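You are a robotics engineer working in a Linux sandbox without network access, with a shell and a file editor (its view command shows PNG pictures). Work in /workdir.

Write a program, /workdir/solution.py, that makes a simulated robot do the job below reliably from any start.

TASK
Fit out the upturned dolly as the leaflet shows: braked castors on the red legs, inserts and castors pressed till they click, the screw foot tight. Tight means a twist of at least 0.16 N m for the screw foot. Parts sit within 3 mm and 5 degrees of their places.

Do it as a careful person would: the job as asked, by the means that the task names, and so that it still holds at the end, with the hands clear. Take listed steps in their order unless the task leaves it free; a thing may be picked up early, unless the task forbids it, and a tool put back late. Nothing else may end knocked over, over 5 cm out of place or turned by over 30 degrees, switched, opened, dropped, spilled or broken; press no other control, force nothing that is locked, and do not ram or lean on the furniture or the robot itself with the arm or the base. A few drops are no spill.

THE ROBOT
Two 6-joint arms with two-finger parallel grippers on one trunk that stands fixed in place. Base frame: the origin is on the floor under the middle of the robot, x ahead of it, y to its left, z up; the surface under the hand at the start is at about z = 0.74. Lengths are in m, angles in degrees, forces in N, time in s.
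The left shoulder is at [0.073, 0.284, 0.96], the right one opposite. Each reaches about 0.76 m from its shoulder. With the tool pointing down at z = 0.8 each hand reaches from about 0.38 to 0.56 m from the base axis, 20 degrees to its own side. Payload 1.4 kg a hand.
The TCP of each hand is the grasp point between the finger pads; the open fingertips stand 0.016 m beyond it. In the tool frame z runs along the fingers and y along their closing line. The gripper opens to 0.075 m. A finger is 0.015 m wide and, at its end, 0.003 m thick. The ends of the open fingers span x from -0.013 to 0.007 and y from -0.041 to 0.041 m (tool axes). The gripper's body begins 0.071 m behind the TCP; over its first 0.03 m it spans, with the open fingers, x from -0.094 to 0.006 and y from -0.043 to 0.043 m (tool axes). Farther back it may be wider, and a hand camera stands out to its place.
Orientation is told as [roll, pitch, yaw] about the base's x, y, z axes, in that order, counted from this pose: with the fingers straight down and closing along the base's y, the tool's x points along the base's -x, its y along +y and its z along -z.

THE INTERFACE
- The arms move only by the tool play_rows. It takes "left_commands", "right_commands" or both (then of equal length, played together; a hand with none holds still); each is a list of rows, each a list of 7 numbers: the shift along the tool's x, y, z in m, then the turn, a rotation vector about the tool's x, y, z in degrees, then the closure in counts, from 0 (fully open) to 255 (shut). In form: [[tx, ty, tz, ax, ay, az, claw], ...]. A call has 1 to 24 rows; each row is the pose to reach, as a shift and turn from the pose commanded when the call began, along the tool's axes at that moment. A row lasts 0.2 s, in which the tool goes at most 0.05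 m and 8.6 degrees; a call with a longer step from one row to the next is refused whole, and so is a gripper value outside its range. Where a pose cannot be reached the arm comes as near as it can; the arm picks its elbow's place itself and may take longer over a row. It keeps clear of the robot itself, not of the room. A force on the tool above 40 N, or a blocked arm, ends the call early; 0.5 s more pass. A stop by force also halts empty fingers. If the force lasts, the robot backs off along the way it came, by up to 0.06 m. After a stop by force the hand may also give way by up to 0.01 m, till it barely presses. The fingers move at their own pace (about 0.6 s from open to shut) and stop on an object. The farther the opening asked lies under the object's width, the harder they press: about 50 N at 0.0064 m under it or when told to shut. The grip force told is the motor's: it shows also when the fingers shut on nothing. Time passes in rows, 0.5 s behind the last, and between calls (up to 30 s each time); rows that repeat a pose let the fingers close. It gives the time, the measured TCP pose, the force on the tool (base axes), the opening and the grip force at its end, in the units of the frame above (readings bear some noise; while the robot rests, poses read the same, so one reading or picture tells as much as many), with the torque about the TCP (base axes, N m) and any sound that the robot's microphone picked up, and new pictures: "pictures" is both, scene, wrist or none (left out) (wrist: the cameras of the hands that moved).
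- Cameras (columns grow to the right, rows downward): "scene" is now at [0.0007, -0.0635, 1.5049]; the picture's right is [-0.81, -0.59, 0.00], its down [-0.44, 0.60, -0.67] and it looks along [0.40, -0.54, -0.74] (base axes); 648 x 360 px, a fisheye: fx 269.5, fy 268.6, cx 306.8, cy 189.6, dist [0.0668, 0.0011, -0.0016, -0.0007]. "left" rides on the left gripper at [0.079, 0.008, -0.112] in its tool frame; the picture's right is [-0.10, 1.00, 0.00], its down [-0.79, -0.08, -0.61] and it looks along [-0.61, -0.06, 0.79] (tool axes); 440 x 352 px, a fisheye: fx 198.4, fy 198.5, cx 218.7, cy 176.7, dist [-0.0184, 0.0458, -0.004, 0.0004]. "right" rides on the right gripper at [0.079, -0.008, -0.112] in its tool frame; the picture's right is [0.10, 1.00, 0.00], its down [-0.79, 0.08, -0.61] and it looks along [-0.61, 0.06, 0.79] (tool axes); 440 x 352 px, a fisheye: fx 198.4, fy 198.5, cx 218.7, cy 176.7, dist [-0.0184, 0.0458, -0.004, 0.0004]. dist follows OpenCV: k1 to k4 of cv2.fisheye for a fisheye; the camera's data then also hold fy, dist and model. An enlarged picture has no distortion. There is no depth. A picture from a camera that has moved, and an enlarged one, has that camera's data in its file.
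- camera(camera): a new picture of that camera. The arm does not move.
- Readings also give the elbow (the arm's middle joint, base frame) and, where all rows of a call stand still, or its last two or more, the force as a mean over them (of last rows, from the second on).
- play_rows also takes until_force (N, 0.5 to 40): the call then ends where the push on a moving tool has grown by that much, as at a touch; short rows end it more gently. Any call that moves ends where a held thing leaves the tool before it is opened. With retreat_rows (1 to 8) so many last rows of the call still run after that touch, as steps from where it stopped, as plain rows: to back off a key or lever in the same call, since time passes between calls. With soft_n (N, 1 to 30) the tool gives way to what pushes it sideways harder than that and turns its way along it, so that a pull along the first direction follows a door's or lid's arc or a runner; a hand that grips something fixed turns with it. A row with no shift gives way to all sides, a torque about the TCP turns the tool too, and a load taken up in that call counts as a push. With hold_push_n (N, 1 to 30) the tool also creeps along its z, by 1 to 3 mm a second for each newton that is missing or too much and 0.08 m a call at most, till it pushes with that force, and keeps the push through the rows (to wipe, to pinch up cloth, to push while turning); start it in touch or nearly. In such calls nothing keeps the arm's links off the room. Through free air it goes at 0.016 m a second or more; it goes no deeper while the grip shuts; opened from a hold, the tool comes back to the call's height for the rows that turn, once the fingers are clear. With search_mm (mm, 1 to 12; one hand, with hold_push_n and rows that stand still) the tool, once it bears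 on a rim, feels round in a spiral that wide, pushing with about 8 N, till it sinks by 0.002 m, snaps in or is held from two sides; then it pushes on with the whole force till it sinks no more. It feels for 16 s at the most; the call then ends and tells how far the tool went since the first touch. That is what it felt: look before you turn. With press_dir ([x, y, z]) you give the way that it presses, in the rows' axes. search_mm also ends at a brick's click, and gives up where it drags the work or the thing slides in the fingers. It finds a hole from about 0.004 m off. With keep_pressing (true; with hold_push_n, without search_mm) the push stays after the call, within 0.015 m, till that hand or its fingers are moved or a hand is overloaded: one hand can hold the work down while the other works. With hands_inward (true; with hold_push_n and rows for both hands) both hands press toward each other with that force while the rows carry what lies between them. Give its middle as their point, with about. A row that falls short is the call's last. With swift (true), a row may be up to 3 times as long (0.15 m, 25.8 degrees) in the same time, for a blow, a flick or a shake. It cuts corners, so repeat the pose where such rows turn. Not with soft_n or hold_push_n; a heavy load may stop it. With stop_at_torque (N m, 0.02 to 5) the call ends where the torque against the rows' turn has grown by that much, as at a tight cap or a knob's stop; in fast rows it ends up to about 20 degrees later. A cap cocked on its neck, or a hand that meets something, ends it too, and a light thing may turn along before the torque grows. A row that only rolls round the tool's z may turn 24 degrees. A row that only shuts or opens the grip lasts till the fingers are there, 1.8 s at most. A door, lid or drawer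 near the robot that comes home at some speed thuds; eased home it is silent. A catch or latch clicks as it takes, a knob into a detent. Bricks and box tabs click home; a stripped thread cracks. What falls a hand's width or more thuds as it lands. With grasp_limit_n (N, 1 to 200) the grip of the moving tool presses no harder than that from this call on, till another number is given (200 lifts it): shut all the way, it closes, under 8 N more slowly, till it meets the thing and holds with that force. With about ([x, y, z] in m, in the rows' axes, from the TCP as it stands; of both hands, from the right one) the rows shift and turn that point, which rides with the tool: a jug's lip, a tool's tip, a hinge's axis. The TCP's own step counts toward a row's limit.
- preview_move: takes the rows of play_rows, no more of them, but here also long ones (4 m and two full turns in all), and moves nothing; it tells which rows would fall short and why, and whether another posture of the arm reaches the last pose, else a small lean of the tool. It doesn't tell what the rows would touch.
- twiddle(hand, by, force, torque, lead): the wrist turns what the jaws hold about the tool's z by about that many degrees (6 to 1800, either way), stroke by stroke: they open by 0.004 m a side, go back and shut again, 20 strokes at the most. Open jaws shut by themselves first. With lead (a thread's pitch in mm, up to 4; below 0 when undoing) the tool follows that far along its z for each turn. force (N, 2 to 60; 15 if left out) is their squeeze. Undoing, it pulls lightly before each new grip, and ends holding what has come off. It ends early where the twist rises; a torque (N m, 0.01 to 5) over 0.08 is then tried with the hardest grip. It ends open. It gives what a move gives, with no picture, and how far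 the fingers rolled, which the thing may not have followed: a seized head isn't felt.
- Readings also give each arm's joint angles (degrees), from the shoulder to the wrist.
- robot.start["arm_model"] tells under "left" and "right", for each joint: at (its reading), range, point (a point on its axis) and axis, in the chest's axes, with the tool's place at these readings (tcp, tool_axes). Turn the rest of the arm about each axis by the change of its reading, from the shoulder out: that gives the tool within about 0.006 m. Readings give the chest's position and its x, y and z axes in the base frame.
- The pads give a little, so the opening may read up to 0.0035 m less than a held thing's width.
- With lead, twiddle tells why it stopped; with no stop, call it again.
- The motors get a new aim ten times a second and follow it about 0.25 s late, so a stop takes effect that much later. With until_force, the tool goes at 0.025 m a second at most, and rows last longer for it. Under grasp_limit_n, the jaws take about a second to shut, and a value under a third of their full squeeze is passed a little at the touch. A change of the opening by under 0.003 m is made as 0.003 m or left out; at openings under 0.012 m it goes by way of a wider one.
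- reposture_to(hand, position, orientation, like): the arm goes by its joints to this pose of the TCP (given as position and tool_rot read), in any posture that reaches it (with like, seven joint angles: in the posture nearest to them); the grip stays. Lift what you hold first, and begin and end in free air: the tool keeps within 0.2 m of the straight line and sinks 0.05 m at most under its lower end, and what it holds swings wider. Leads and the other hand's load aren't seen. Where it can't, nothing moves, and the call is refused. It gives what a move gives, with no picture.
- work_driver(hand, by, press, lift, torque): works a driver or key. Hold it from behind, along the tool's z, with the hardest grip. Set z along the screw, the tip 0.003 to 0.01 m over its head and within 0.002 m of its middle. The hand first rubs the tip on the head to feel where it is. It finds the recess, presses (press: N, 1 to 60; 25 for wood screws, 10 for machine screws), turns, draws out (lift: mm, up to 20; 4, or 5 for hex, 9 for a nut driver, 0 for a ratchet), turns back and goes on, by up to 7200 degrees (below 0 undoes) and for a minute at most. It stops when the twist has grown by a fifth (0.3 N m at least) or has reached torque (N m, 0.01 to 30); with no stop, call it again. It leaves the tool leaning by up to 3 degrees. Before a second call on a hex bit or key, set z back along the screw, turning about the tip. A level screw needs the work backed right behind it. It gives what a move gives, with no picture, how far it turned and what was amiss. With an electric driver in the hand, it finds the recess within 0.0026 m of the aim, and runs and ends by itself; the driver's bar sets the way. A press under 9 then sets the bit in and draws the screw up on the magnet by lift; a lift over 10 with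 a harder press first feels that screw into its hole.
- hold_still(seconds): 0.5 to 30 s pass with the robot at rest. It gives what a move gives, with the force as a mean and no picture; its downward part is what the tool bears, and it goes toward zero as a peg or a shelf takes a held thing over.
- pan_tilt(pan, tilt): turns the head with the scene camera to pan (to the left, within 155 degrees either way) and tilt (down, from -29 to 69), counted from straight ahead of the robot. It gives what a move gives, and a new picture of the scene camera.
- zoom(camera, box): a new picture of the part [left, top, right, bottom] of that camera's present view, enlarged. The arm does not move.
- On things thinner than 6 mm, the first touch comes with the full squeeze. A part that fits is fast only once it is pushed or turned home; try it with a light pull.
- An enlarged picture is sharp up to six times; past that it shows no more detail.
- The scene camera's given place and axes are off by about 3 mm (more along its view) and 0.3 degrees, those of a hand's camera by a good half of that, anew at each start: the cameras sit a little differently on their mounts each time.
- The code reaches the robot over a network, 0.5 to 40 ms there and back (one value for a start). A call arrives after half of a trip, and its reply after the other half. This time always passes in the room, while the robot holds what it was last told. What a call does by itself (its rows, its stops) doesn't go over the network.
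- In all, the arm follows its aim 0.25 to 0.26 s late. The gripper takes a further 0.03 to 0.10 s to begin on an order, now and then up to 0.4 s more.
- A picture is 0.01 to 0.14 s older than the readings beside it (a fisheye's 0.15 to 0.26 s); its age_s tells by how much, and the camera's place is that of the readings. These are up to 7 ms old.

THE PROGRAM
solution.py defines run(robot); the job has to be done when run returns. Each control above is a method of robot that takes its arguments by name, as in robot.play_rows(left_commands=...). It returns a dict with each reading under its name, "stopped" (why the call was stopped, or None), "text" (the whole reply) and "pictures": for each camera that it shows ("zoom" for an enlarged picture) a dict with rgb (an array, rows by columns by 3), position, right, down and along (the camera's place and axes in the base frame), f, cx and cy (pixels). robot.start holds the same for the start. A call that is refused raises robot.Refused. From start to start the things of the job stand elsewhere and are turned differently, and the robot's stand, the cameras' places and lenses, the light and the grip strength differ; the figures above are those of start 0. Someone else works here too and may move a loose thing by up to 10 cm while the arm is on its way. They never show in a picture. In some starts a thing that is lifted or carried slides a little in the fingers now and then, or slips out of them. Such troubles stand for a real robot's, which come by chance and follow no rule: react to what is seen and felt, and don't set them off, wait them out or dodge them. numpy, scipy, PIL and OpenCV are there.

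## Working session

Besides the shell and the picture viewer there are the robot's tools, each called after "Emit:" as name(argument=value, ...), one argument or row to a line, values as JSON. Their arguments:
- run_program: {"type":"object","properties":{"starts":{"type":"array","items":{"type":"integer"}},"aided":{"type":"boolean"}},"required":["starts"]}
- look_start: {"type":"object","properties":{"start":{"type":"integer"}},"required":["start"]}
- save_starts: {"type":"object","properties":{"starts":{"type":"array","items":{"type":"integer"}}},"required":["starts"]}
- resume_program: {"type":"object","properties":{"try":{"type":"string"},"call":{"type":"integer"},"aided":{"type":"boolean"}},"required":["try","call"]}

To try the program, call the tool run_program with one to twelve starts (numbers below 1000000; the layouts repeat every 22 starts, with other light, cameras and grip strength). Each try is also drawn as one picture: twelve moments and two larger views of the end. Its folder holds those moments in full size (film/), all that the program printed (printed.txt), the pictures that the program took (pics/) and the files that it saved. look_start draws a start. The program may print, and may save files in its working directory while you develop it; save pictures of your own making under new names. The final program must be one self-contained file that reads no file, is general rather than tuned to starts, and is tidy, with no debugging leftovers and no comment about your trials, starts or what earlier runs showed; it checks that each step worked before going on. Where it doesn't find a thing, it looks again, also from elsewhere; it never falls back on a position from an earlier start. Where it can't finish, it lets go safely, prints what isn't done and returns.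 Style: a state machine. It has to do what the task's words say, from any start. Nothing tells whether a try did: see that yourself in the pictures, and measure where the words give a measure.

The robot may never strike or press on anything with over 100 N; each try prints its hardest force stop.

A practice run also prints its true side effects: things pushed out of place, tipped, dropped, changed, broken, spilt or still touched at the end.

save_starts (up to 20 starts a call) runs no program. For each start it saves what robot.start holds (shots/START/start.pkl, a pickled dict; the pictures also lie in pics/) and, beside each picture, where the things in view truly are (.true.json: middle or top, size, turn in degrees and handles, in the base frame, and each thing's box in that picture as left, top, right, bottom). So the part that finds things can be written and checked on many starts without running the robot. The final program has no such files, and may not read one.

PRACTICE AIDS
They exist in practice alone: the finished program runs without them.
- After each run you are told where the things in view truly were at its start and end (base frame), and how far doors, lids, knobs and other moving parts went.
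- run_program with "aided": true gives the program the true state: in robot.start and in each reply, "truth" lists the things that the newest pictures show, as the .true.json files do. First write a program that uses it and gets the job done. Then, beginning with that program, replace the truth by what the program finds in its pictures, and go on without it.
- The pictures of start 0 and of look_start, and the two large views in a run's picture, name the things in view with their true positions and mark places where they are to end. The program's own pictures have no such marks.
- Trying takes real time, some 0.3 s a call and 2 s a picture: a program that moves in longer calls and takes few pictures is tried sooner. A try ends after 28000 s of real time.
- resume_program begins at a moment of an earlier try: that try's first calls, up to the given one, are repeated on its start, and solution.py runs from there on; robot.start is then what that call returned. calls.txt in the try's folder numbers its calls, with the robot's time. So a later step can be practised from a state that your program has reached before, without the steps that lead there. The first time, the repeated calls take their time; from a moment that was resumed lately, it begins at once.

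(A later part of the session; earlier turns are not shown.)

```bash
cd /workdir; cat src/j_job.py
```

```text
# ---------------------------------------------------------------- the job

State = enum.Enum("State", "SURVEY CALIBRATE SEARCH CHOOSE LOOK GRASP SLIDE CARRY LAY INSERT PLUG PRESS SCREW TIGHTEN "
                           "RELEASE CHECK POKE INSPECT RECOVER FINISH END")

HEAD_TURNS = ((-42, 58), (-25, 62), (-58, 55))
PARKING = ((200, -640, 1000, -65, 20), (200, 30, 1000, 65, 20))    # x, y, z in mm, yaw and tilt
# Where the hand looks at the dolly from to calibrate itself: x, y, z in mm, yaw, tilt and roll in the dolly's frame.
CALIBRATION_POSES = ((0, -30, 190, 90, 0, 0), (-30, 0, 170, 10, 5, 0), (70, 30, 160, 100, 20, 0),
                     (40, 0, 170, 170, 0, 8), (-20, 30, 150, 60, 10, -10))
# Spots on the table, in mm in the dolly's frame, that the hand's camera searches.
SEARCH_SPOTS = ((280, 0), (-300, 0), (-400, 90), (-400, -90), (320, 130), (320, -110), (0, -150), (0, 0), (0, 150))
PRESS_FORCES = (17, 22, 27, 31)    # N, tried in turn till the part clicks
NUDGE_FORCE = 4.5                  # N, for the parts that only slide home
THREAD, PITCH = 0.009, 0.0015      # length and pitch of the foot's thread
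TIGHT = 0.33                       # N m as the motors tell it, which is well over 0.16 N m at the foot
SURVEYS = 6                        # most looks with the head camera
PATIENCE = 14                      # rounds without a newly filled seat before giving up


def hand_pose(x, y, z, yaw=0, tilt=0, roll=0):
    return at(x, y, z) @ turn(Z, yaw) @ turn(Y, -tilt) @ turn(X, roll) @ pose(axes=FLIPPED)


def along(T, distance):
    """A pose moved out along its own z, the axis of a seat."""
    return T @ shift(z=distance)


class Job:
    """The state machine: each state is a method of that name, which gives the next state."""

    def __init__(self, robot):
        self.robot, self.hand = robot, Hand(robot)
        self.arm, self.bench = self.hand.arm, Bench(self.hand.arm.chest)
        self.eyes = Eyes(self.hand, self.bench)
        self.home, self.move, self.spots = None, None, []
        self.surveys = self.rounds = self.misses = self.strokes = self.pokes = 0
        self.unchecked = [seat for seat in self.bench.seats() if seat.kind is BUFFER]

    def run(self):
        state = State.SURVEY
        while state is not State.END:
            state = self.step(state)

    def step(self, state):
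        try:
            return getattr(self, state.name.lower())()
        except (Trouble, self.robot.Refused) as trouble:
            print(f"{state.name.lower()}: {trouble}")
            self.rounds += 1
            return State.RECOVER if self.rounds <= PATIENCE else State.FINISH

    # ------------------------------------------------------------ getting to know the table

    def survey(self):
        """Parks the left arm and finds the dolly, the leaflet, the rack and the parts with the head camera."""
        if self.surveys == 0:
            left = Arm(self.robot, "left")
            left.anchor()
            left.play(eased(left.aim, joint_angles(inverse(left.base) @ hand_pose(300, 380, 970))))
            self.arm.anchor()
        else:
            self.hand.travel(hand_pose(*PARKING[self.surveys % 2]), self.bench.space())
        views = self.eyes.scene_views(*HEAD_TURNS[self.surveys % len(HEAD_TURNS)])
        self.surveys += 1
        self.eyes.find_fixtures(views)
        if not all(self.bench.of(kind) for kind in (DOLLY, LEAFLET, RACK)) and self.surveys < len(HEAD_TURNS):
            return State.SURVEY
        if self.bench.dolly is None:
            return State.FINISH
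        for view in views[2:]:
            self.eyes.find_parts(view, False)
        return State.CALIBRATE if self.home is None else State.SEARCH

    def calibrate(self):
        """Learns the errors of the arm and of its camera from views of the dolly and of the open fingers."""
        views = []
        for numbers in CALIBRATION_POSES:
            T = self.bench.dolly.T @ hand_pose(*numbers)
            if self.hand.room(T) > 3 and self.bench.space().clearance(T[None], self.hand.balls())[0] > MARGIN:
                self.hand.travel(T, self.bench.space())
                views.append((self.arm.q, self.hand.zoom(carry(self.hand.tool(), (0.02, 0, 0.06)), 0.15)))
        if len(views) < 3:
            raise Trouble("too few places to see the dolly from")
        self.hand.find_fingers([view for _, view in views])
        for q, view in views:
            self.eyes.find_dolly(view, q)
        self.home = self.bench.dolly.T
        self.plan_search(carry(self.home, X))
        return State.SEARCH

    def search(self):
        """Looks with the hand's camera at every doubtful part, and over the table till none is missing."""
        doubtful = [part for part in self.bench.loose() if not part.sure]
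        if not self.eyes.any_missing():
            return State.CHOOSE
        if doubtful:
            part = min(doubtful, key=lambda other: np.linalg.norm(other.middle() - self.hand.tool()[:3, 3]))
            self.look_over(part.middle(), 0.2)
            part.sure = True
        elif self.spots:
            self.look_over(self.spots.pop(0), 0.17)
        elif self.surveys < SURVEYS and self.eyes.any_missing():
            self.plan_search(self.hand.tool()[:3, 3])
            return State.SURVEY
        else:
            return State.CHOOSE
        return State.SEARCH

    def look_over(self, point, radius):
        for T in self.hand.viewpoints(point, 0.19, self.bench.space())[:1]:
            self.hand.travel(T, self.bench.space())
            self.eyes.refresh(self.hand.zoom(point, radius))

    def plan_search(self, near):
        spots = [carry(self.home, np.array([x, y, 10]) * MM) for x, y in SEARCH_SPOTS]
        self.spots = sorted(spots, key=lambda spot: np.linalg.norm(spot - near))

    def lose(self, *parts):
        """Forgets where some parts are, to search for them from there outward."""
        self.bench.forget(parts)
        self.plan_search(parts[0].middle())
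        self.spots.insert(0, np.r_[parts[0].middle()[:2], TABLE + 0.01])
        return State.SEARCH

    def choose(self):
        """Decides what to do next toward the first step of the leaflet that is not done."""
        seats = next(([seat for seat in step if not seat.done] for step in self.bench.steps
                      if not all(seat.done for seat in step)), None)
        self.rounds += 1
        self.misses = 0
        if seats is None or self.rounds > PATIENCE:
            return State.INSPECT if seats is None else State.FINISH
        for seat in seats:
            if seat.part is not None:
                self.move = Move(0, seat.part, None, None, seat)
                return State.CHECK
        parts = self.bench.loose(seats[0].kind)
        if not parts:
            return State.FINISH
        self.move = next_move(self.hand, self.bench, seats, self.home)
        if self.move is None:
            self.rounds += 3
            return self.lose(*parts)
        return State.LOOK

    # ------------------------------------------------------------ taking and laying down

    def look(self):
        """Brings the open hand before the part and measures where it lies."""
        hand, move, part = self.hand, self.move, self.move.part
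        hand.reach_for(part.T @ move.grip @ shift(z=-STAND_OFF), move.width + PLAY, self.bench.space())
        if part is self.bench.dolly:
            self.eyes.find_dolly(hand.zoom(carry(hand.tool(), (0, 0, STAND_OFF)), 0.12))
            return State.GRASP
        fit = self.eyes.relocate(part, hand.zoom(part.middle(), part.kind.radius + 0.035), 22)
        if fit is None or not fit.good(part.kind.likeness - 0.05):
            return self.lose(part)
        distance, angle = apart(part.T @ move.grip, fit.T @ move.grip)
        part.T = fit.T
        return State.GRASP if distance < 0.008 and angle < 8 else State.CHOOSE

    def grasp(self):
        """Closes the fingers on the part and lifts it."""
        hand, move, part = self.hand, self.move, self.move.part
        hand.glide(part.T @ move.grip @ shift(z=-0.014))
        if part is not self.bench.dolly and not self.eyes.trim(part, hand.zoom(part.middle(), part.kind.radius + 0.015)):
            raise Trouble(f"the {part.kind.name} is no longer before the fingers")
        T = part.T @ move.grip
        hand.settle(T, 0.8 * MM)
        off = (inverse(T) @ hand.tool())[:3, 3]
        if np.linalg.norm(off) > 3 * MM:
            raise Trouble(f"the fingers do not get round the {part.kind.name}")
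        hand.fingers(0, part.kind.squeeze)
        if not hand.has(move.width):
            raise Trouble(f"the fingers have missed the {part.kind.name}")
        if part is self.bench.dolly:
            return State.SLIDE
        self.bench.forget([part])
        hand.part, hand.hold, hand.span = part, shift(-off[0], 0, -off[2]) @ inverse(move.grip), move.width
        hand.glide(pose(UPWARD[-1]) @ T, 0.007)
        return State.CARRY

    def slide(self):
        """Draws the dolly along the table by its crossbar."""
        hand, dolly = self.hand, self.bench.dolly
        start = hand.tool()
        goal, lead = self.move.place @ inverse(dolly.T) @ start, np.zeros(3)
        hand.creep(line_between(start, goal, 0.003))
        for _ in range(5):
            short = (goal[:3, 3] - hand.tool()[:3, 3]) * (1, 1, 0)
            if np.linalg.norm(short) < 2 * MM or np.linalg.norm(lead) > 0.03:
                break
            hand.creep(line_between(pose(lead) @ goal, pose(lead + 0.8 * short) @ goal, 0.003))
            lead = lead + 0.8 * short
        hand.model.put_dolly(pose(hand.tool()[:3, 3] - start[:3, 3]) @ dolly.T, 3, 1.5)
        self.bench.move_dolly(hand.model.dolly())
        hand.let_go(self.move.width + PLAY)
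        self.eyes.find_dolly(hand.zoom(carry(hand.tool(), (0, 0, STAND_OFF)), 0.12))
        return State.CHOOSE

    def carry(self):
        """Takes the part to just before its goal, and measures it and the dolly in one picture."""
        hand, kind = self.hand, self.hand.part.kind
        for _ in range(3):
            move = self.move = Planner(hand, self.bench).onward(self.move)
            if move is None:
                self.move = Move(0, hand.part, None, hand.span)
                raise Trouble(f"no way to put the {kind.name} anywhere")
            before = pose(way_out(kind, move.place)[-1] if move.seat else UPWARD[-1]) @ move.place
            hand.travel(before @ inverse(hand.hold), self.bench.space())
            if not hand.has(hand.span):
                raise Trouble(f"the {kind.name} has left the fingers")
            view, hold = hand.zoom(carry(before, kind.middle), 0.08 if move.seat else 0.04), hand.hold
            self.eyes.find_load(view)
            distance, angle = apart(hold, hand.hold)
            if distance < 2.5 * MM and angle < 4:
                break
        if move.seat is None:
            return State.LAY
        move.place = self.seat_as_seen(view)
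        return State.PLUG if kind is BUFFER else State.INSERT

    def seat_as_seen(self, view):
        on_dolly = inverse(self.bench.dolly.T) @ self.move.place
        return self.eyes.find_dolly(view) @ on_dolly

    def lay(self):
        """Sets the part down on the table."""
        hand = self.hand
        T = self.move.place @ inverse(hand.hold)
        hand.glide(shift(z=0.006) @ T)
        hand.creep(line_between(shift(z=0.006) @ T, shift(z=-0.002) @ T, 0.0015))
        part = hand.load()
        part.T = pose((part.T[:3, 3] - self.move.place[:3, 3]) * (1, 1, 0)) @ self.move.place
        self.bench.things.append(part)
        hand.let_go(self.move.width + PLAY)
        return State.CHOOSE

    # ------------------------------------------------------------ fitting

    def gap(self):
        """How far the held part still is from home, along its seat's axis."""
        return (inverse(self.move.place) @ self.hand.load().T)[2, 3]

    def feed(self, place, start, end, step):
        tool = inverse(self.hand.hold)
        self.hand.creep(line_between(along(place, start) @ tool, along(place, end) @ tool, step))

    def insert(self):
        """Leads a part down into its seat; where it meets the rim, it is drawn back and tried a little to one side."""
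        hand, move, kind = self.hand, self.move, self.hand.part.kind
        aside = turn(Z, 135 * self.misses) @ shift(0.002) @ turn(Z, -135 * self.misses) if self.misses > 1 else I
        place, self.arm.clicked = move.place @ aside, False
        hand.settle(along(place, kind.depth + 0.004) @ inverse(hand.hold), 0.6 * MM)
        self.feed(place, kind.depth + 0.004, kind.depth - 0.009, 0.0012)
        if self.gap() > kind.depth - 0.003:
            return self.draw_back(place)
        self.feed(move.place, kind.depth - 0.009, THREAD - 0.002 if kind is FOOT else 0, 0.002)
        if kind is FOOT:
            self.strokes = 0
            self.hand_over()
            return State.RELEASE if hand.tool()[2, 2] > -0.99 else State.SCREW
        return State.PRESS

    def plug(self):
        """Feels for the table with the buffer, which sets its height, and pushes it into the rail step by step."""
        hand, move, tool = self.hand, self.move, inverse(self.hand.hold)
        hand.glide(shift(z=0.003) @ along(move.place, BUFFER.depth + 0.007) @ tool)
        move.place = self.seat_as_seen(hand.zoom(along(move.place, -0.02)[:3, 3], 0.08))
        before = along(move.place, BUFFER.depth + 0.006)
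        hand.creep(np.array([before @ tool] * 4), before[:3, 3], -3.5 * Z)
        height = np.clip(hand.load().T[2, 3] - before[2, 3], -0.002, 0.002)
        aside = np.cross(Z, before[:3, 2]) * (0, 0, 1.3, -1.3)[self.misses % 4] * MM
        move.place, force = pose(aside + Z * height) @ move.place, 0.0
        hand.settle(shift(z=0.001) @ along(move.place, BUFFER.depth + 0.004) @ tool, 0.7 * MM)
        while self.gap() > 0.003 and force <= NUDGE_FORCE:
            gap = self.gap()
            ahead = along(move.place, max(gap - 0.0045, 0))
            hand.creep(np.array([ahead @ tool] * 2), ahead[:3, 3], -force * ahead[:3, 2])
            force += NUDGE_FORCE / 5 * (gap - self.gap() < 0.0013)
        return State.PRESS if self.gap() < BUFFER.depth - 0.006 else self.draw_back(move.place)

    def draw_back(self, place):
        self.feed(place, self.gap(), self.hand.part.kind.depth + 0.009, 0.003)
        self.misses += 1
        if self.misses > 7:
            self.move.seat = self.move.place = None
        return State.CARRY

    def push_home(self, tool):
        """Pushes along the seat's axis with the tool at a pose: lightly, or harder and harder till it clicks."""
        seat, place = self.move.seat, self.move.place
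        for force in PRESS_FORCES if seat.kind.clicks else (NUDGE_FORCE,):
            if not self.arm.clicked:
                self.hand.creep(np.array([tool] * 4), place[:3, 3], -force * place[:3, 2])
        seat.fast |= self.arm.clicked

    def press(self):
        self.push_home(self.move.place @ inverse(self.hand.hold))
        self.hand_over()
        return State.RELEASE

    def hand_over(self):
        """Counts the held part as one on the dolly from now on."""
        part, seat, gap = self.hand.part, self.move.seat, self.gap()
        part.T = self.bench.dolly.T @ along(seat.T, gap if part.kind is FOOT or gap > 0.003 else 0)
        part.seat, seat.part, self.hand.part, self.pokes = seat, part, None, 0
        self.bench.things.append(part)

    def release(self):
        self.hand.let_go(self.move.width + PLAY)
        return State.CHECK

    def knob_grips(self, start, end, step):
        """Poses of the tool on the foot's knob as it is screwed in from one yaw of the hand to another."""
        place = self.move.part.T[:3, 3]
        return np.array([pose(place + Z * PITCH * min(yaw - start, 0) / 360) @ turn(Z, yaw) @ FOOT.grips[0]
                         for yaw in np.linspace(start, end, int(abs(end - start) / step) + 2)[1:]])

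    def hand_yaw(self):
        bearing = np.arctan2(*(self.move.part.T[:3, 3] - self.arm.base[:3, 3])[1::-1]) / DEG
        return bearing + wrap(heading(self.hand.tool() @ pose(axes=FLIPPED)) - bearing), bearing

    def screw(self):
        """One stroke with a grip so light that the fingers slip once the foot bears; then a look at its height."""
        hand, seat, foot = self.hand, self.move.seat, self.move.part
        yaw, bearing = self.hand_yaw()
        if not hand.has(FOOT.widths[0]):
            hand.play(hand.joints(self.knob_grips(yaw, bearing + 100, 7.8)) + hand.bias)
            hand.fingers(0, 12)
            yaw = bearing + 100
        hand.creep(self.knob_grips(yaw, bearing - 100, 7), foot.T[:3, 3], -2 * Z)
        twist, before = self.arm.twist, (inverse(self.bench.dolly.T @ seat.T) @ foot.T)[2, 3]
        hand.fingers(FOOT.widths[0] + PLAY)
        T = self.eyes.seated(seat, hand.zoom(carry(foot.T, Z * 0.02), 0.07))
        self.strokes += 1
        if T is None or self.strokes > 20:
            raise Trouble("the foot does not screw in")
        foot.T = self.bench.dolly.T @ along(seat.T, T[2, 3])
        bears = T[2, 3] < 0.9 * MM and (twist > 0.13 or before - T[2, 3] < 0.35 * MM)
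        return State.TIGHTEN if bears else State.SCREW

    def tighten(self):
        """Turns on with a firm grip, a degree at a time, till the twist is high enough."""
        hand = self.hand
        yaw, bearing = self.hand_yaw()
        hand.play(hand.joints(self.knob_grips(yaw, bearing, 7.8)) + hand.bias)
        hand.settle(self.knob_grips(bearing, bearing, 1)[0], 0.8 * MM)
        hand.fingers(0, 32)
        for T in self.knob_grips(bearing, bearing - 16, 1):
            hand.creep(np.array([T, T]))
            if self.arm.twist > TIGHT:
                self.move.seat.fast = True
                return State.RELEASE
        hand.fingers(FOOT.widths[0] + PLAY)
        return State.SCREW

    # ------------------------------------------------------------ checking and mending

    def check(self):
        """Looks whether the part sits where it should, and whether it has clicked or is tight."""
        hand, seat = self.hand, self.move.seat
        part, kind = seat.part, seat.kind
        if kind is BUFFER or np.linalg.norm(hand.tool()[:3, 3] - part.middle()) > 0.12:
            hand.travel(self.eyes.viewpoint_for(part), self.bench.space())
        T = self.eyes.seated(seat, hand.zoom(part.middle(), 0.08))
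        if T is None:
            hand.travel(self.eyes.viewpoint_for(part), self.bench.space())
            T = self.eyes.seated(seat, hand.zoom(part.middle(), 0.08))
        if T is None:
            seat.part, seat.done = None, False
            return self.lose(part)
        part.T = self.bench.dolly.T @ seat.T @ T
        distance, angle = apart(I, T @ turn(Z, -heading(T)) if kind is FOOT else T)
        seat.done = distance < 2.2 * MM and angle < 4.5 and (seat.fast or not (kind.clicks or kind is FOOT))
        if seat.done or (seat.fast and distance < 4 * MM):
            seat.done, self.rounds = True, 0
            return State.CHOOSE
        if kind is FOOT and angle < 8:
            hand.reach_for(along(self.knob_grips(0, 0, 1)[0], -STAND_OFF), FOOT.widths[0] + PLAY, self.bench.space())
            hand.glide(self.knob_grips(0, 0, 1)[0])
            self.move.width, self.strokes = FOOT.widths[0], 0
            return State.SCREW
        if self.pokes < 3 and angle < 10 and T[2, 3] < kind.depth - 0.003:
            return State.POKE
        seat.part = part.seat = None
        return State.CHOOSE

    def poke(self):
        """Pushes a part that is not quite home with the fingertips."""
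        hand, self.pokes = self.hand, self.pokes + 1
        move = Planner(hand, self.bench).poking(self.move.seat)
        if move is None:
            raise Trouble(f"no room to push the {self.move.seat.kind.name} home")
        self.move, self.arm.clicked = move, False
        gap, way = max((inverse(move.place) @ move.part.T)[2, 3], 0), way_out(move.part.kind, move.place)
        hand.reach_for(pose(way[2]) @ move.place @ move.grip, move.width, self.bench.space())
        hand.glide(pose(way[1]) @ move.place @ move.grip)
        hand.settle(along(move.place, gap + 0.004) @ move.grip, 0.8 * MM)
        hand.creep(line_between(along(move.place, gap + 0.004) @ move.grip, move.place @ move.grip, 0.0015))
        self.push_home(move.place @ move.grip)
        move.part.T = move.place
        hand.creep(np.array([move.place @ move.grip] * 2))
        for step in way[1:]:
            hand.glide(pose(step) @ move.place @ move.grip)
        return State.CHECK

    def inspect(self):
        """The buffers are only slid in, so each gets one more look when all else is done."""
        if not self.unchecked:
            return State.FINISH
        seat, self.pokes = self.unchecked.pop(), 0
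        self.move = Move(0, seat.part, None, None, seat)
        return State.CHECK

    def recover(self):
        """After a mishap: goes on with a part that is still held, or else frees the hand and looks anew."""
        hand = self.hand
        self.arm.note(self.robot.hold_still(seconds=1.0))
        self.arm.anchor()
        if hand.part is not None and hand.has(hand.span):
            seat, place = self.move.seat, self.move.place
            if seat and place is not None and apart(place, hand.load().T)[0] < seat.kind.depth + 0.003:
                hand.glide(along(place, seat.kind.depth + 0.007) @ inverse(hand.hold), 0.004)
            hand.rise(self.bench.space())
            return State.CARRY
        dropped, hand.part = hand.part and hand.load(), None
        hand.fingers(self.arm.width + PLAY)
        hand.rise(self.bench.space())
        if dropped:
            return self.lose(dropped)
        return State.SURVEY if self.home is None else State.CHOOSE

    def finish(self):
        """Lets go of whatever is still held, takes the hand clear and tells what is not done."""
        hand = self.hand
        try:
            if hand.part is not None:
                move = Planner(hand, self.bench).onward(Move(0, hand.part, None, hand.span))
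                if move is not None:
                    self.move = move
                    hand.travel(pose(UPWARD[-1]) @ move.place @ inverse(hand.hold), self.bench.space())
                    self.lay()
            hand.rise(self.bench.space())
            hand.travel(hand_pose(*PARKING[0]), self.bench.space())
        except (Trouble, self.robot.Refused) as trouble:
            print(f"finish: {trouble}")
        undone = [f"{seat.kind.name} at the {seat.where}" for seat in self.bench.seats() if not seat.done]
        print("Not done: " + ", ".join(undone) if undone else "The dolly is fitted out.")
        return State.END


def run(robot):
    Job(robot).run()
```

```bash
cd /workdir; cat src/h_plan.py src/i_eyes.py
```

```text
# ---------------------------------------------------------------- choosing grips and places

PLAY = 0.013        # by which the open fingers are wider than the part
SLIDES = (15, 25, 33, 41)    # millimetres by which the dolly may be drawn away from the rack
SIGHT = np.array([(*np.multiply((79, -8, -172), k) + (0, 0, 5), 6) for k in np.linspace(0.15, 0.7, 9)]) * MM
LANES = Kind("lanes", None, None,
             [box((RAIL_END, RAIL_END + 70), (-26, 26), (0, 40), turn(Z, end) @ at(y=y))
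              for end in (0, 180) for y in (-RAIL_Y, RAIL_Y)])
UPWARD = np.array([0.02 * Z, 0.04 * Z])


def way_out(kind, T):
    """Shifts that take a part out of its seat at T, and on to where it can be seen in the hand."""
    out = T[:3, 2] * (kind.depth + 0.007)
    return np.array([out / 2, out, out + Z * (0.006 if T[2, 2] > 0.5 else 0.045)])


class Move:
    """A part, the grip to take it by, and its goal: a seat, or else a pose on the table."""

    def __init__(self, cost, part, grip, width, seat=None, place=None):
        self.cost, self.part, self.grip, self.width, self.seat, self.place = cost, part, grip, width, seat, place


def best_grip(costs, part, seat=None, place=None):
    k = costs.argmin()
    return Move(costs[k], part, part.kind.grips[k], part.kind.widths[k], seat, place)


def cheapest(moves):
    return min((move for move in moves if move and np.isfinite(move.cost)), key=lambda move: move.cost, default=None)


class Planner:
    """Weighs the ways to handle the parts as things stand; an impossible way costs infinitely much."""

    def __init__(self, hand, bench, *ignored):
        self.hand, self.bench, self.ignored = hand, bench, ignored
        self.least = 1.5 * MM if hand.part is None else -0.3 * MM    # room asked for round the fingertips
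        self.spaces = functools.lru_cache(None)(self._spaces)

    def _spaces(self, part):
        """Apart from the part in hand: the dolly with its parts and the table, and all the rest."""
        work = self.bench.work()
        return Space([thing for thing in work if thing is not part]), self.bench.space(part, *work, *self.ignored, table=False)

    def effort(self, tools, widths, way, part=None):
        """The cost of taking or leaving a part with the tool at each of these poses."""
        work, others = self.spaces(part)
        cost = np.full(len(tools), np.inf)
        for width in np.unique(widths):
            which = np.flatnonzero((widths == width) & (tools[:, 2, 2] < -0.63))
            poses = np.array([tools[which] @ shift(z=-back) for back in (0, 0.02, STAND_OFF)]
                             + [pose(step) @ tools[which] for step in (0 * Z, *way)])
            room = self.hand.room(poses).min(0)
            which, poses, room = which[room > 3], poses[:, room > 3], room[room > 3]
            if len(which) == 0:
                continue
            gap, touch = np.ones((2, len(which)))
            for group, balls in ((poses[:3], hand_balls(width + PLAY)), (poses[3:], hand_balls(width))):
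                tips, flat = balls[:, 2] > -0.025, group.reshape(-1, 4, 4)
                free = np.minimum(others.clearance(flat, balls), work.clearance(flat, balls[~tips]))
                gap = np.minimum(gap, free.reshape(group.shape[:2]).min(0))
                touch = np.minimum(touch, work.clearance(flat, balls[tips]).reshape(group.shape[:2]).min(0))
            lean = np.arccos(np.minimum(-tools[which, 2, 2], 1)) / DEG
            total = lean + 2.0 * np.maximum(12 - room, 0) + 0.7 * np.maximum(12 - gap / MM, 0) ** 2
            cost[which] = np.where((gap > 2 * MM) & (touch > self.least), total, np.inf)
        return cost

    def taking(self, part, T=None, grips=slice(None)):
        """The cost of each grip on a part where it lies, or if it lay at T."""
        tools = (part.T if T is None else T) @ part.kind.grips[grips]
        unseen = np.any([space.clearance(tools, SIGHT) < 0 for space in self.spaces(part)], axis=0)
        return self.effort(tools, part.kind.widths[grips], UPWARD, part) + 40 * unseen

    def seating(self, seat, grips, widths, part=None):
        """The cost of each grip at a seat, for each turn of the part that fits there."""
        kind, T = seat.kind, self.bench.dolly.T @ seat.T
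        way = way_out(kind, T)
        blocked = self.spaces(part)[1].clearance(np.array([pose(step) @ T for step in way]), kind.balls()).min() < 3 * MM
        tools = (T @ kind.turns[:, None] @ grips).reshape(-1, 4, 4)
        cost = self.effort(tools, np.tile(widths, len(kind.turns)), way, part).reshape(len(kind.turns), -1)
        return cost + (np.inf if blocked else 0)

    def fitting(self, part, seat):
        return self.seating(seat, part.kind.grips, part.kind.widths, part).min(0)

    def direct(self, part, seats):
        """The best way to take a part straight to one of the seats."""
        taking = self.taking(part)
        return cheapest(best_grip(taking + self.fitting(part, seat), part, seat) for seat in seats)

    def places(self, part):
        """Free places on the table, well within reach, for each the poses in which the part may be laid there."""
        dolly = self.bench.dolly.T
        if not part.kind.rests:
            return
        spots = np.array([shift(x, y, TABLE) for x in np.arange(0.22, 0.5, 0.025) for y in np.arange(-0.76, 0.05, 0.025)])
        kept = [Thing(LANES, dolly)] + [Thing(DOLLY, dolly @ at(x)) for x in SLIDES[1::2]]
        ball = np.array([[0, 0, 0.01, part.kind.radius]])
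        free = np.minimum(self.bench.space(part, table=False).clearance(spots, ball) - 0.008,
                          Space(kept, table=False).clearance(spots, ball))
        reach = np.linalg.norm(spots[:, :2, 3] - self.hand.arm.base[:2, 3], axis=1)
        rank = np.abs(reach - 0.39) - 3 * free + 0.2 * np.linalg.norm(spots[:, :3, 3] - part.middle(), axis=1)
        rest = part.kind.rests[0]
        rest = pose(-carry(rest, part.kind.middle) * (1, 1, 0)) @ rest
        for k in np.argsort(rank)[free[np.argsort(rank)] > 0][:12]:
            yield [spots[k] @ turn(Z, yaw) @ rest for yaw in range(0, 360, 30)]

    def laying(self, part, T, grips, widths):
        """The cost of each grip for laying a part down at T, for each of its turns."""
        tools = (T @ part.kind.turns[:, None] @ grips).reshape(-1, 4, 4)
        return self.effort(tools, np.tile(widths, len(part.kind.turns)), UPWARD, part).reshape(len(part.kind.turns), -1)

    def best_place(self, part, grips, widths, costs, onward):
        """Cost, grip and pose for laying a part where it is easy to take again; onward is each grip's later cost."""
        again = np.flatnonzero(np.isfinite(onward))
        best = (np.inf, 0, None)
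        for tried, poses in enumerate(self.places(part) if len(again) and len(grips) else ()):
            for T in poses:
                later = (self.taking(part, T, again) + onward[again]).min()
                if later + costs.min() < best[0]:
                    cost = self.laying(part, T, grips, widths) + costs + later
                    way, grip = np.unravel_index(cost.argmin(), cost.shape)
                    best = min(best, (cost.min(), grip, T @ part.kind.turns[way]), key=lambda entry: entry[0])
            if tried >= 2 and np.isfinite(best[0]):
                break
        return best

    def by_the_table(self, part, seats):
        """The best way to lay a part down so that it can go to one of the seats; with no seats, just aside."""
        kind, taking = part.kind, self.taking(part)
        first = np.argsort(taking)[:min(np.isfinite(taking).sum(), 6)]
        onward = np.min([self.fitting(part, seat) for seat in seats], 0) if seats else np.zeros(len(taking))
        cost, grip, T = self.best_place(part, kind.grips[first], kind.widths[first], taking[first], onward)
        return Move(cost + 40, part, kind.grips[first[grip]], kind.widths[first[grip]], place=T) if T is not None else None

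    def onward(self, move):
        """Where the held part can go, held as it is: to its seat or place if possible, or else to a free place."""
        part, grips, widths = self.hand.part, inverse(self.hand.hold)[None], np.array([round(self.hand.arm.width, 3)])
        if move.seat is not None:
            cost = self.seating(move.seat, grips, widths)[:, 0]
            goal = self.bench.dolly.T @ move.seat.T @ part.kind.turns[cost.argmin()]
            if np.isfinite(cost.min()):
                return Move(cost.min(), part, grips[0], move.width, move.seat, goal)
        elif move.place is not None and np.isfinite(self.laying(part, move.place, grips, widths)[0, 0]):
            return move
        cost, _, T = self.best_place(part, grips, widths, np.zeros(1), np.zeros(len(part.kind.grips)))
        return cheapest([Move(cost, part, grips[0], move.width, place=T)])

    def poking(self, seat):
        """The best way to push a part home with the fingertips."""
        kind, T = seat.kind, self.bench.dolly.T @ seat.T
        cost = self.effort(T @ kind.pokes, kind.poke_widths, way_out(kind, T), seat.part)
        return cheapest([Move(cost.min(), seat.part, kind.pokes[cost.argmin()], kind.poke_widths[cost.argmin()], seat, T)])

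    def best_move(self, parts, seats):
        move = cheapest(self.direct(part, seats) for part in parts)
        if move is None or move.cost > 70:
            return cheapest([move] + [self.by_the_table(part, seats) for part in parts])
        return move

    def aside(self, things, near):
        """A move that takes one of the things out of the way, the one nearest to some points first."""
        for thing in sorted(things, key=lambda t: np.linalg.norm(t.middle() - near, axis=1).min()):
            move = self.by_the_table(thing, [])
            if move is not None:
                return move
        return None


def seat_cost(planner, seats):
    return max(planner.seating(seat, seat.kind.grips, seat.kind.widths).min() for seat in seats)


def room_needed(hand, bench, seats, start):
    """Where to slide the dolly, at most to the last of SLIDES from its start, to free the seats; None if not at all."""
    here, small = bench.dolly.T, bench.loose(BUFFER, INSERT, RING)
    gone = (inverse(start) @ here)[0, 3] / MM
    options = [(seat_cost(Planner(hand, bench, *small), seats) - 15, None)]
    for x in SLIDES:
        if x > gone + 8:
            bench.move_dolly(here @ at(x - gone))
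            if not in_the_way(bench, bench.dolly.T, bench.of(LEAFLET) + bench.of(RACK)):
                options.append((seat_cost(Planner(hand, bench, *small), seats) + 0.3 * x, bench.dolly.T))
    bench.move_dolly(here)
    return min(options, key=lambda option: option[0])[1]


def in_the_way(bench, goal, things):
    """The things that the dolly would run into on its way to the goal."""
    way = np.array([bench.dolly.T] + list(line_between(bench.dolly.T, goal, 0.01))) @ inverse(bench.dolly.T)
    swept = Space([Thing(thing.kind, T @ thing.T) for T in way for thing in bench.work()], table=False)
    return [thing for thing in things if swept.clearance(thing.T[None], thing.kind.balls())[0] < 6 * MM]


def next_move(hand, bench, seats, home):
    """The next thing to do toward filling the open seats of a step, or None; home is where the dolly first stood."""
    kind, planner = seats[0].kind, Planner(hand, bench)
    targets = np.array([(bench.dolly.T @ seat.T)[:3, 3] for seat in seats])
    if kind is BUFFER and len(seats) == 2 and seats[0].T[0, 3] < 0:
        goal = room_needed(hand, bench, seats, home)
        if goal is not None:
            obstacles = in_the_way(bench, goal, bench.loose())
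            if obstacles:
                return planner.aside(obstacles, targets)
            return cheapest([best_grip(planner.taking(bench.dolly), bench.dolly, place=goal)])
    parts = bench.loose(kind)
    move = planner.best_move(parts, seats)
    if move is None or move.cost > 160:
        near = np.r_[targets, [part.middle() for part in parts]]
        for thing in sorted(bench.loose(BUFFER, INSERT, RING), key=lambda t: np.linalg.norm(t.middle() - targets, axis=1).min()):
            if np.sort(np.linalg.norm(thing.middle() - near, axis=1))[int(thing in parts)] < 0.17:
                freed = Planner(hand, bench, thing).best_move([part for part in parts if part is not thing], seats)
                if freed is not None and (move is None or freed.cost < move.cost - 60):
                    return planner.aside([thing], near) or move
    return move


# ---------------------------------------------------------------- keeping track with the cameras

class Eyes:
    """Keeps the bench and the hand's calibration in step with what the cameras show."""

    def __init__(self, hand, bench):
        self.hand, self.bench, self.model = hand, bench, hand.model

    def blockers(self, *but):
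        held = [] if self.hand.part in (None, *but) else self.hand.load().solids()
        return self.hand.solids() + held + self.bench.solids(*but)

    def missing(self, kind):
        """How many parts of a kind are not surely accounted for."""
        known = sum(thing.kind is kind and thing.sure for thing in self.bench.things + [self.hand.part] if thing)
        return sum(seat.kind is kind for seat in self.bench.seats()) - known

    def any_missing(self):
        return any(self.missing(kind) for kind in PARTS)

    def scene_views(self, pan, tilt):
        """The head camera's whole picture, and enlargements along the table."""
        robot = self.hand.robot
        picture = self.hand.arm.note(robot.pan_tilt(pan=pan, tilt=tilt))["pictures"]["scene"]
        return [View(picture)] + [View(zoom_on(robot, "scene", picture, camera_pose(picture), np.array([0.42, y, TABLE]), 0.27))
                                  for y in (-0.38, -0.06, -0.68)]

    def find_fixtures(self, views):
        """Looks for whichever of the dolly, the leaflet and the rack is not known yet."""
        for kind, order in ((DOLLY, (1, 0)), (LEAFLET, (0,)), (RACK, (2, 0))):
            for k in order:
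                if not self.bench.of(kind):
                    self.bench.things += search(kind, views[k], self.blockers(), 1)
        if self.bench.dolly is None and self.bench.of(DOLLY):
            self.bench.dolly = self.bench.of(DOLLY)[0]
            self.model.put_dolly(self.bench.dolly.T, 0, 0)

    def find_parts(self, view, sure):
        """Adds the missing parts that a view shows."""
        for rack in self.bench.of(RACK):
            if any(self.missing(kind) for kind in (FOOT, PLAIN, BRAKED)):
                self.add(search_rack(rack, view, self.blockers(rack)), sure)
        for kind in PARTS:
            if self.missing(kind) and kind.rests:
                self.add(search(kind, view, self.blockers(), self.missing(kind)), sure)

    def add(self, parts, sure):
        for part in parts:
            if self.missing(part.kind):
                part.sure = sure
                self.bench.things.append(part)
        self.bench.forget(part for part in self.bench.loose() if not part.sure and not self.missing(part.kind))

    def in_sight(self, thing, view):
        """Whether a view would show most of a thing's outline."""
        middle = thing.middle()
        if (middle - view.camera[:3, 3]) @ view.camera[:3, 2] < 0.05 or not view.shows(view.pixels(middle), 25):
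            return False
        whole, seen = (len(thing.kind.shape.outline(thing.T, view, others)[0]) for others in ([], self.blockers(thing)))
        return seen > 0.7 * whole

    def relocate(self, thing, view, reach):
        """The fit of a thing within reach mm of where it is thought to be, or None."""
        fit = locate(thing.kind, spun(thing), view, self.blockers(thing), reach)
        if fit is not None:
            fit.T = nearest_turn(thing.kind, fit.T, thing.T)
        return fit

    def trim(self, thing, view):
        """Corrects the pose of a thing that is known to within a few millimetres; tells whether that worked."""
        prior = lying_belief(thing.T, 3, 1.2, 0.5, 4)
        fit = fit_shape(thing.kind.shape, thing.T, [view], prior, (4, 2, 1, 0.6), self.blockers(thing))
        if fit.good(thing.kind.likeness - 0.1):
            thing.T = fit.T
        return thing.T is fit.T

    def refresh(self, view):
        """Corrects the places of the things in a view, forgets the parts that are gone and looks for the missing."""
        for part in self.bench.loose():
            if self.in_sight(part, view):
                fit = self.relocate(part, view, 15)
                if fit and fit.good(part.kind.likeness):
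                    part.T, part.sure = levelled(view, fit.T, part.T[2, 3]), True
                elif fit is None and np.linalg.norm(part.middle() - view.camera[:3, 3]) < 0.36:
                    self.bench.forget([part])
        self.find_parts(view, True)

    def find_dolly(self, view, q=None):
        """Fits the dolly in a view of the hand's camera and learns from it; gives the pose that this view shows."""
        model, dolly = self.model, self.bench.dolly
        q = self.hand.arm.q if q is None else q
        guess, view = model.dolly(), view.taken_from(model.camera(q))
        blockers = self.blockers(dolly) if q is self.hand.arm.q else hand_solids(model.tool(q), OPENING)
        model.put_dolly(guess, 0.25, 0.08)
        fit = fit_shape(DOLLY.shape, guess, [view], model.dolly_belief(q) / 9, (4, 2, 1, 0.6), blockers)
        if fit.expected < 30:
            return guess
        if not fit.good(0.62, 20):
            prior = np.linalg.inv(np.linalg.inv(model.dolly_belief(q) / 9) + np.linalg.inv(belief((8, 8, 1), (0.1, 0.1, 3))))
            start = slide_to_match(DOLLY.shape, guess, view, blockers, 25, 3)[1]
            fit = max(fit, fit_shape(DOLLY.shape, guess, [view], prior, (8, 5, 3, 2, 1, 0.6), blockers, start),
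                      key=lambda other: other.share)
            if not fit.good(0.5, 25):
                raise Trouble("the dolly is not where it was")
        seen = inverse(view.camera) @ fit.T
        if model.surprise(q, seen, fit.information) > 40:
            model.put_dolly(guess, 6, 2)
        model.learn(q, seen, fit.information)
        self.bench.move_dolly(model.dolly())
        return model.camera(q) @ seen

    def find_load(self, view):
        """Measures how the part sits between the fingers; where the picture is unclear, the last measure stays."""
        hand = self.hand
        view, shape, guess = view.taken_from(self.model.camera()), hand.load_shape(), hand.load().T
        blockers = self.blockers(hand.part)
        fit = fit_shape(shape, guess, [view], belief(1.5, 2), (3, 2, 1, 0.6, 0.5), blockers)
        if not fit.good(hand.part.kind.likeness + 0.08):
            for tilt in range(-40, 41, 10):
                leaning = hand.tool() @ at(z=8) @ turn(Y, tilt) @ at(z=-8) @ hand.hold
                start = slide_to_match(shape, leaning, view, blockers, 10, 1)[1]
                other = fit_shape(shape, leaning, [view], belief(4, 6), (4, 3, 2, 1, 0.6, 0.5), blockers, start)
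                between = abs((inverse(hand.tool()) @ other.T)[1, 3] - hand.hold[1, 3]) < 0.004
                if between and other.good(hand.part.kind.likeness) and other.worth() > 1.08 * fit.worth():
                    fit = other
        if fit.good(0.5):
            hand.hold = inverse(hand.tool()) @ fit.T

    def seated(self, seat, view):
        """The pose of a seat's part in the frame of the seat, or None if it does not show there."""
        part, kind = seat.part, seat.kind
        dolly = self.find_dolly(view)
        view, home, blockers = view.taken_from(self.model.camera()), dolly @ seat.T, self.blockers(part)
        now = dolly @ inverse(self.bench.dolly.T) @ part.T
        guesses = [now @ turn(Z, yaw) for yaw in (0, 15, 30)] if kind is FOOT else [now]
        fits = [fit_shape(kind.shape, T, [view], belief((1, 1, 2), (2, 2, 8)), (3, 2, 1, 0.6), blockers) for T in guesses]
        if not any(fit.good(0.62) for fit in fits):
            fits += [fit_shape(kind.shape, home @ shift(z=out), [view], belief(3, 8), (5, 3, 2, 1, 0.6), blockers)
                     for out in np.arange(0, kind.depth + 0.004, 0.004)]
        fit = max(fits, key=lambda other: other.share * min(other.found, 40))
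        return nearest_turn(kind, inverse(home) @ fit.T, I) if fit.good(0.5, 20) else None

    def viewpoint_for(self, thing):
        """A pose of the hand from which the camera sees the most of a part, with the dolly round it."""
        poses = self.hand.viewpoints(thing.middle(), 0.11, self.bench.space())[:40]
        lens, others = View(self.hand.robot.start["pictures"]["right"]), self.bench.solids(thing)
        shown = [len(thing.kind.shape.outline(thing.T, lens.taken_from(T @ self.model.mount()), others)[0]) - k / 2
                 for k, T in enumerate(poses)]
        if not shown:
            raise Trouble(f"no free place to look at the {thing.kind.name} from")
        return poses[np.argmax(shown)]
```

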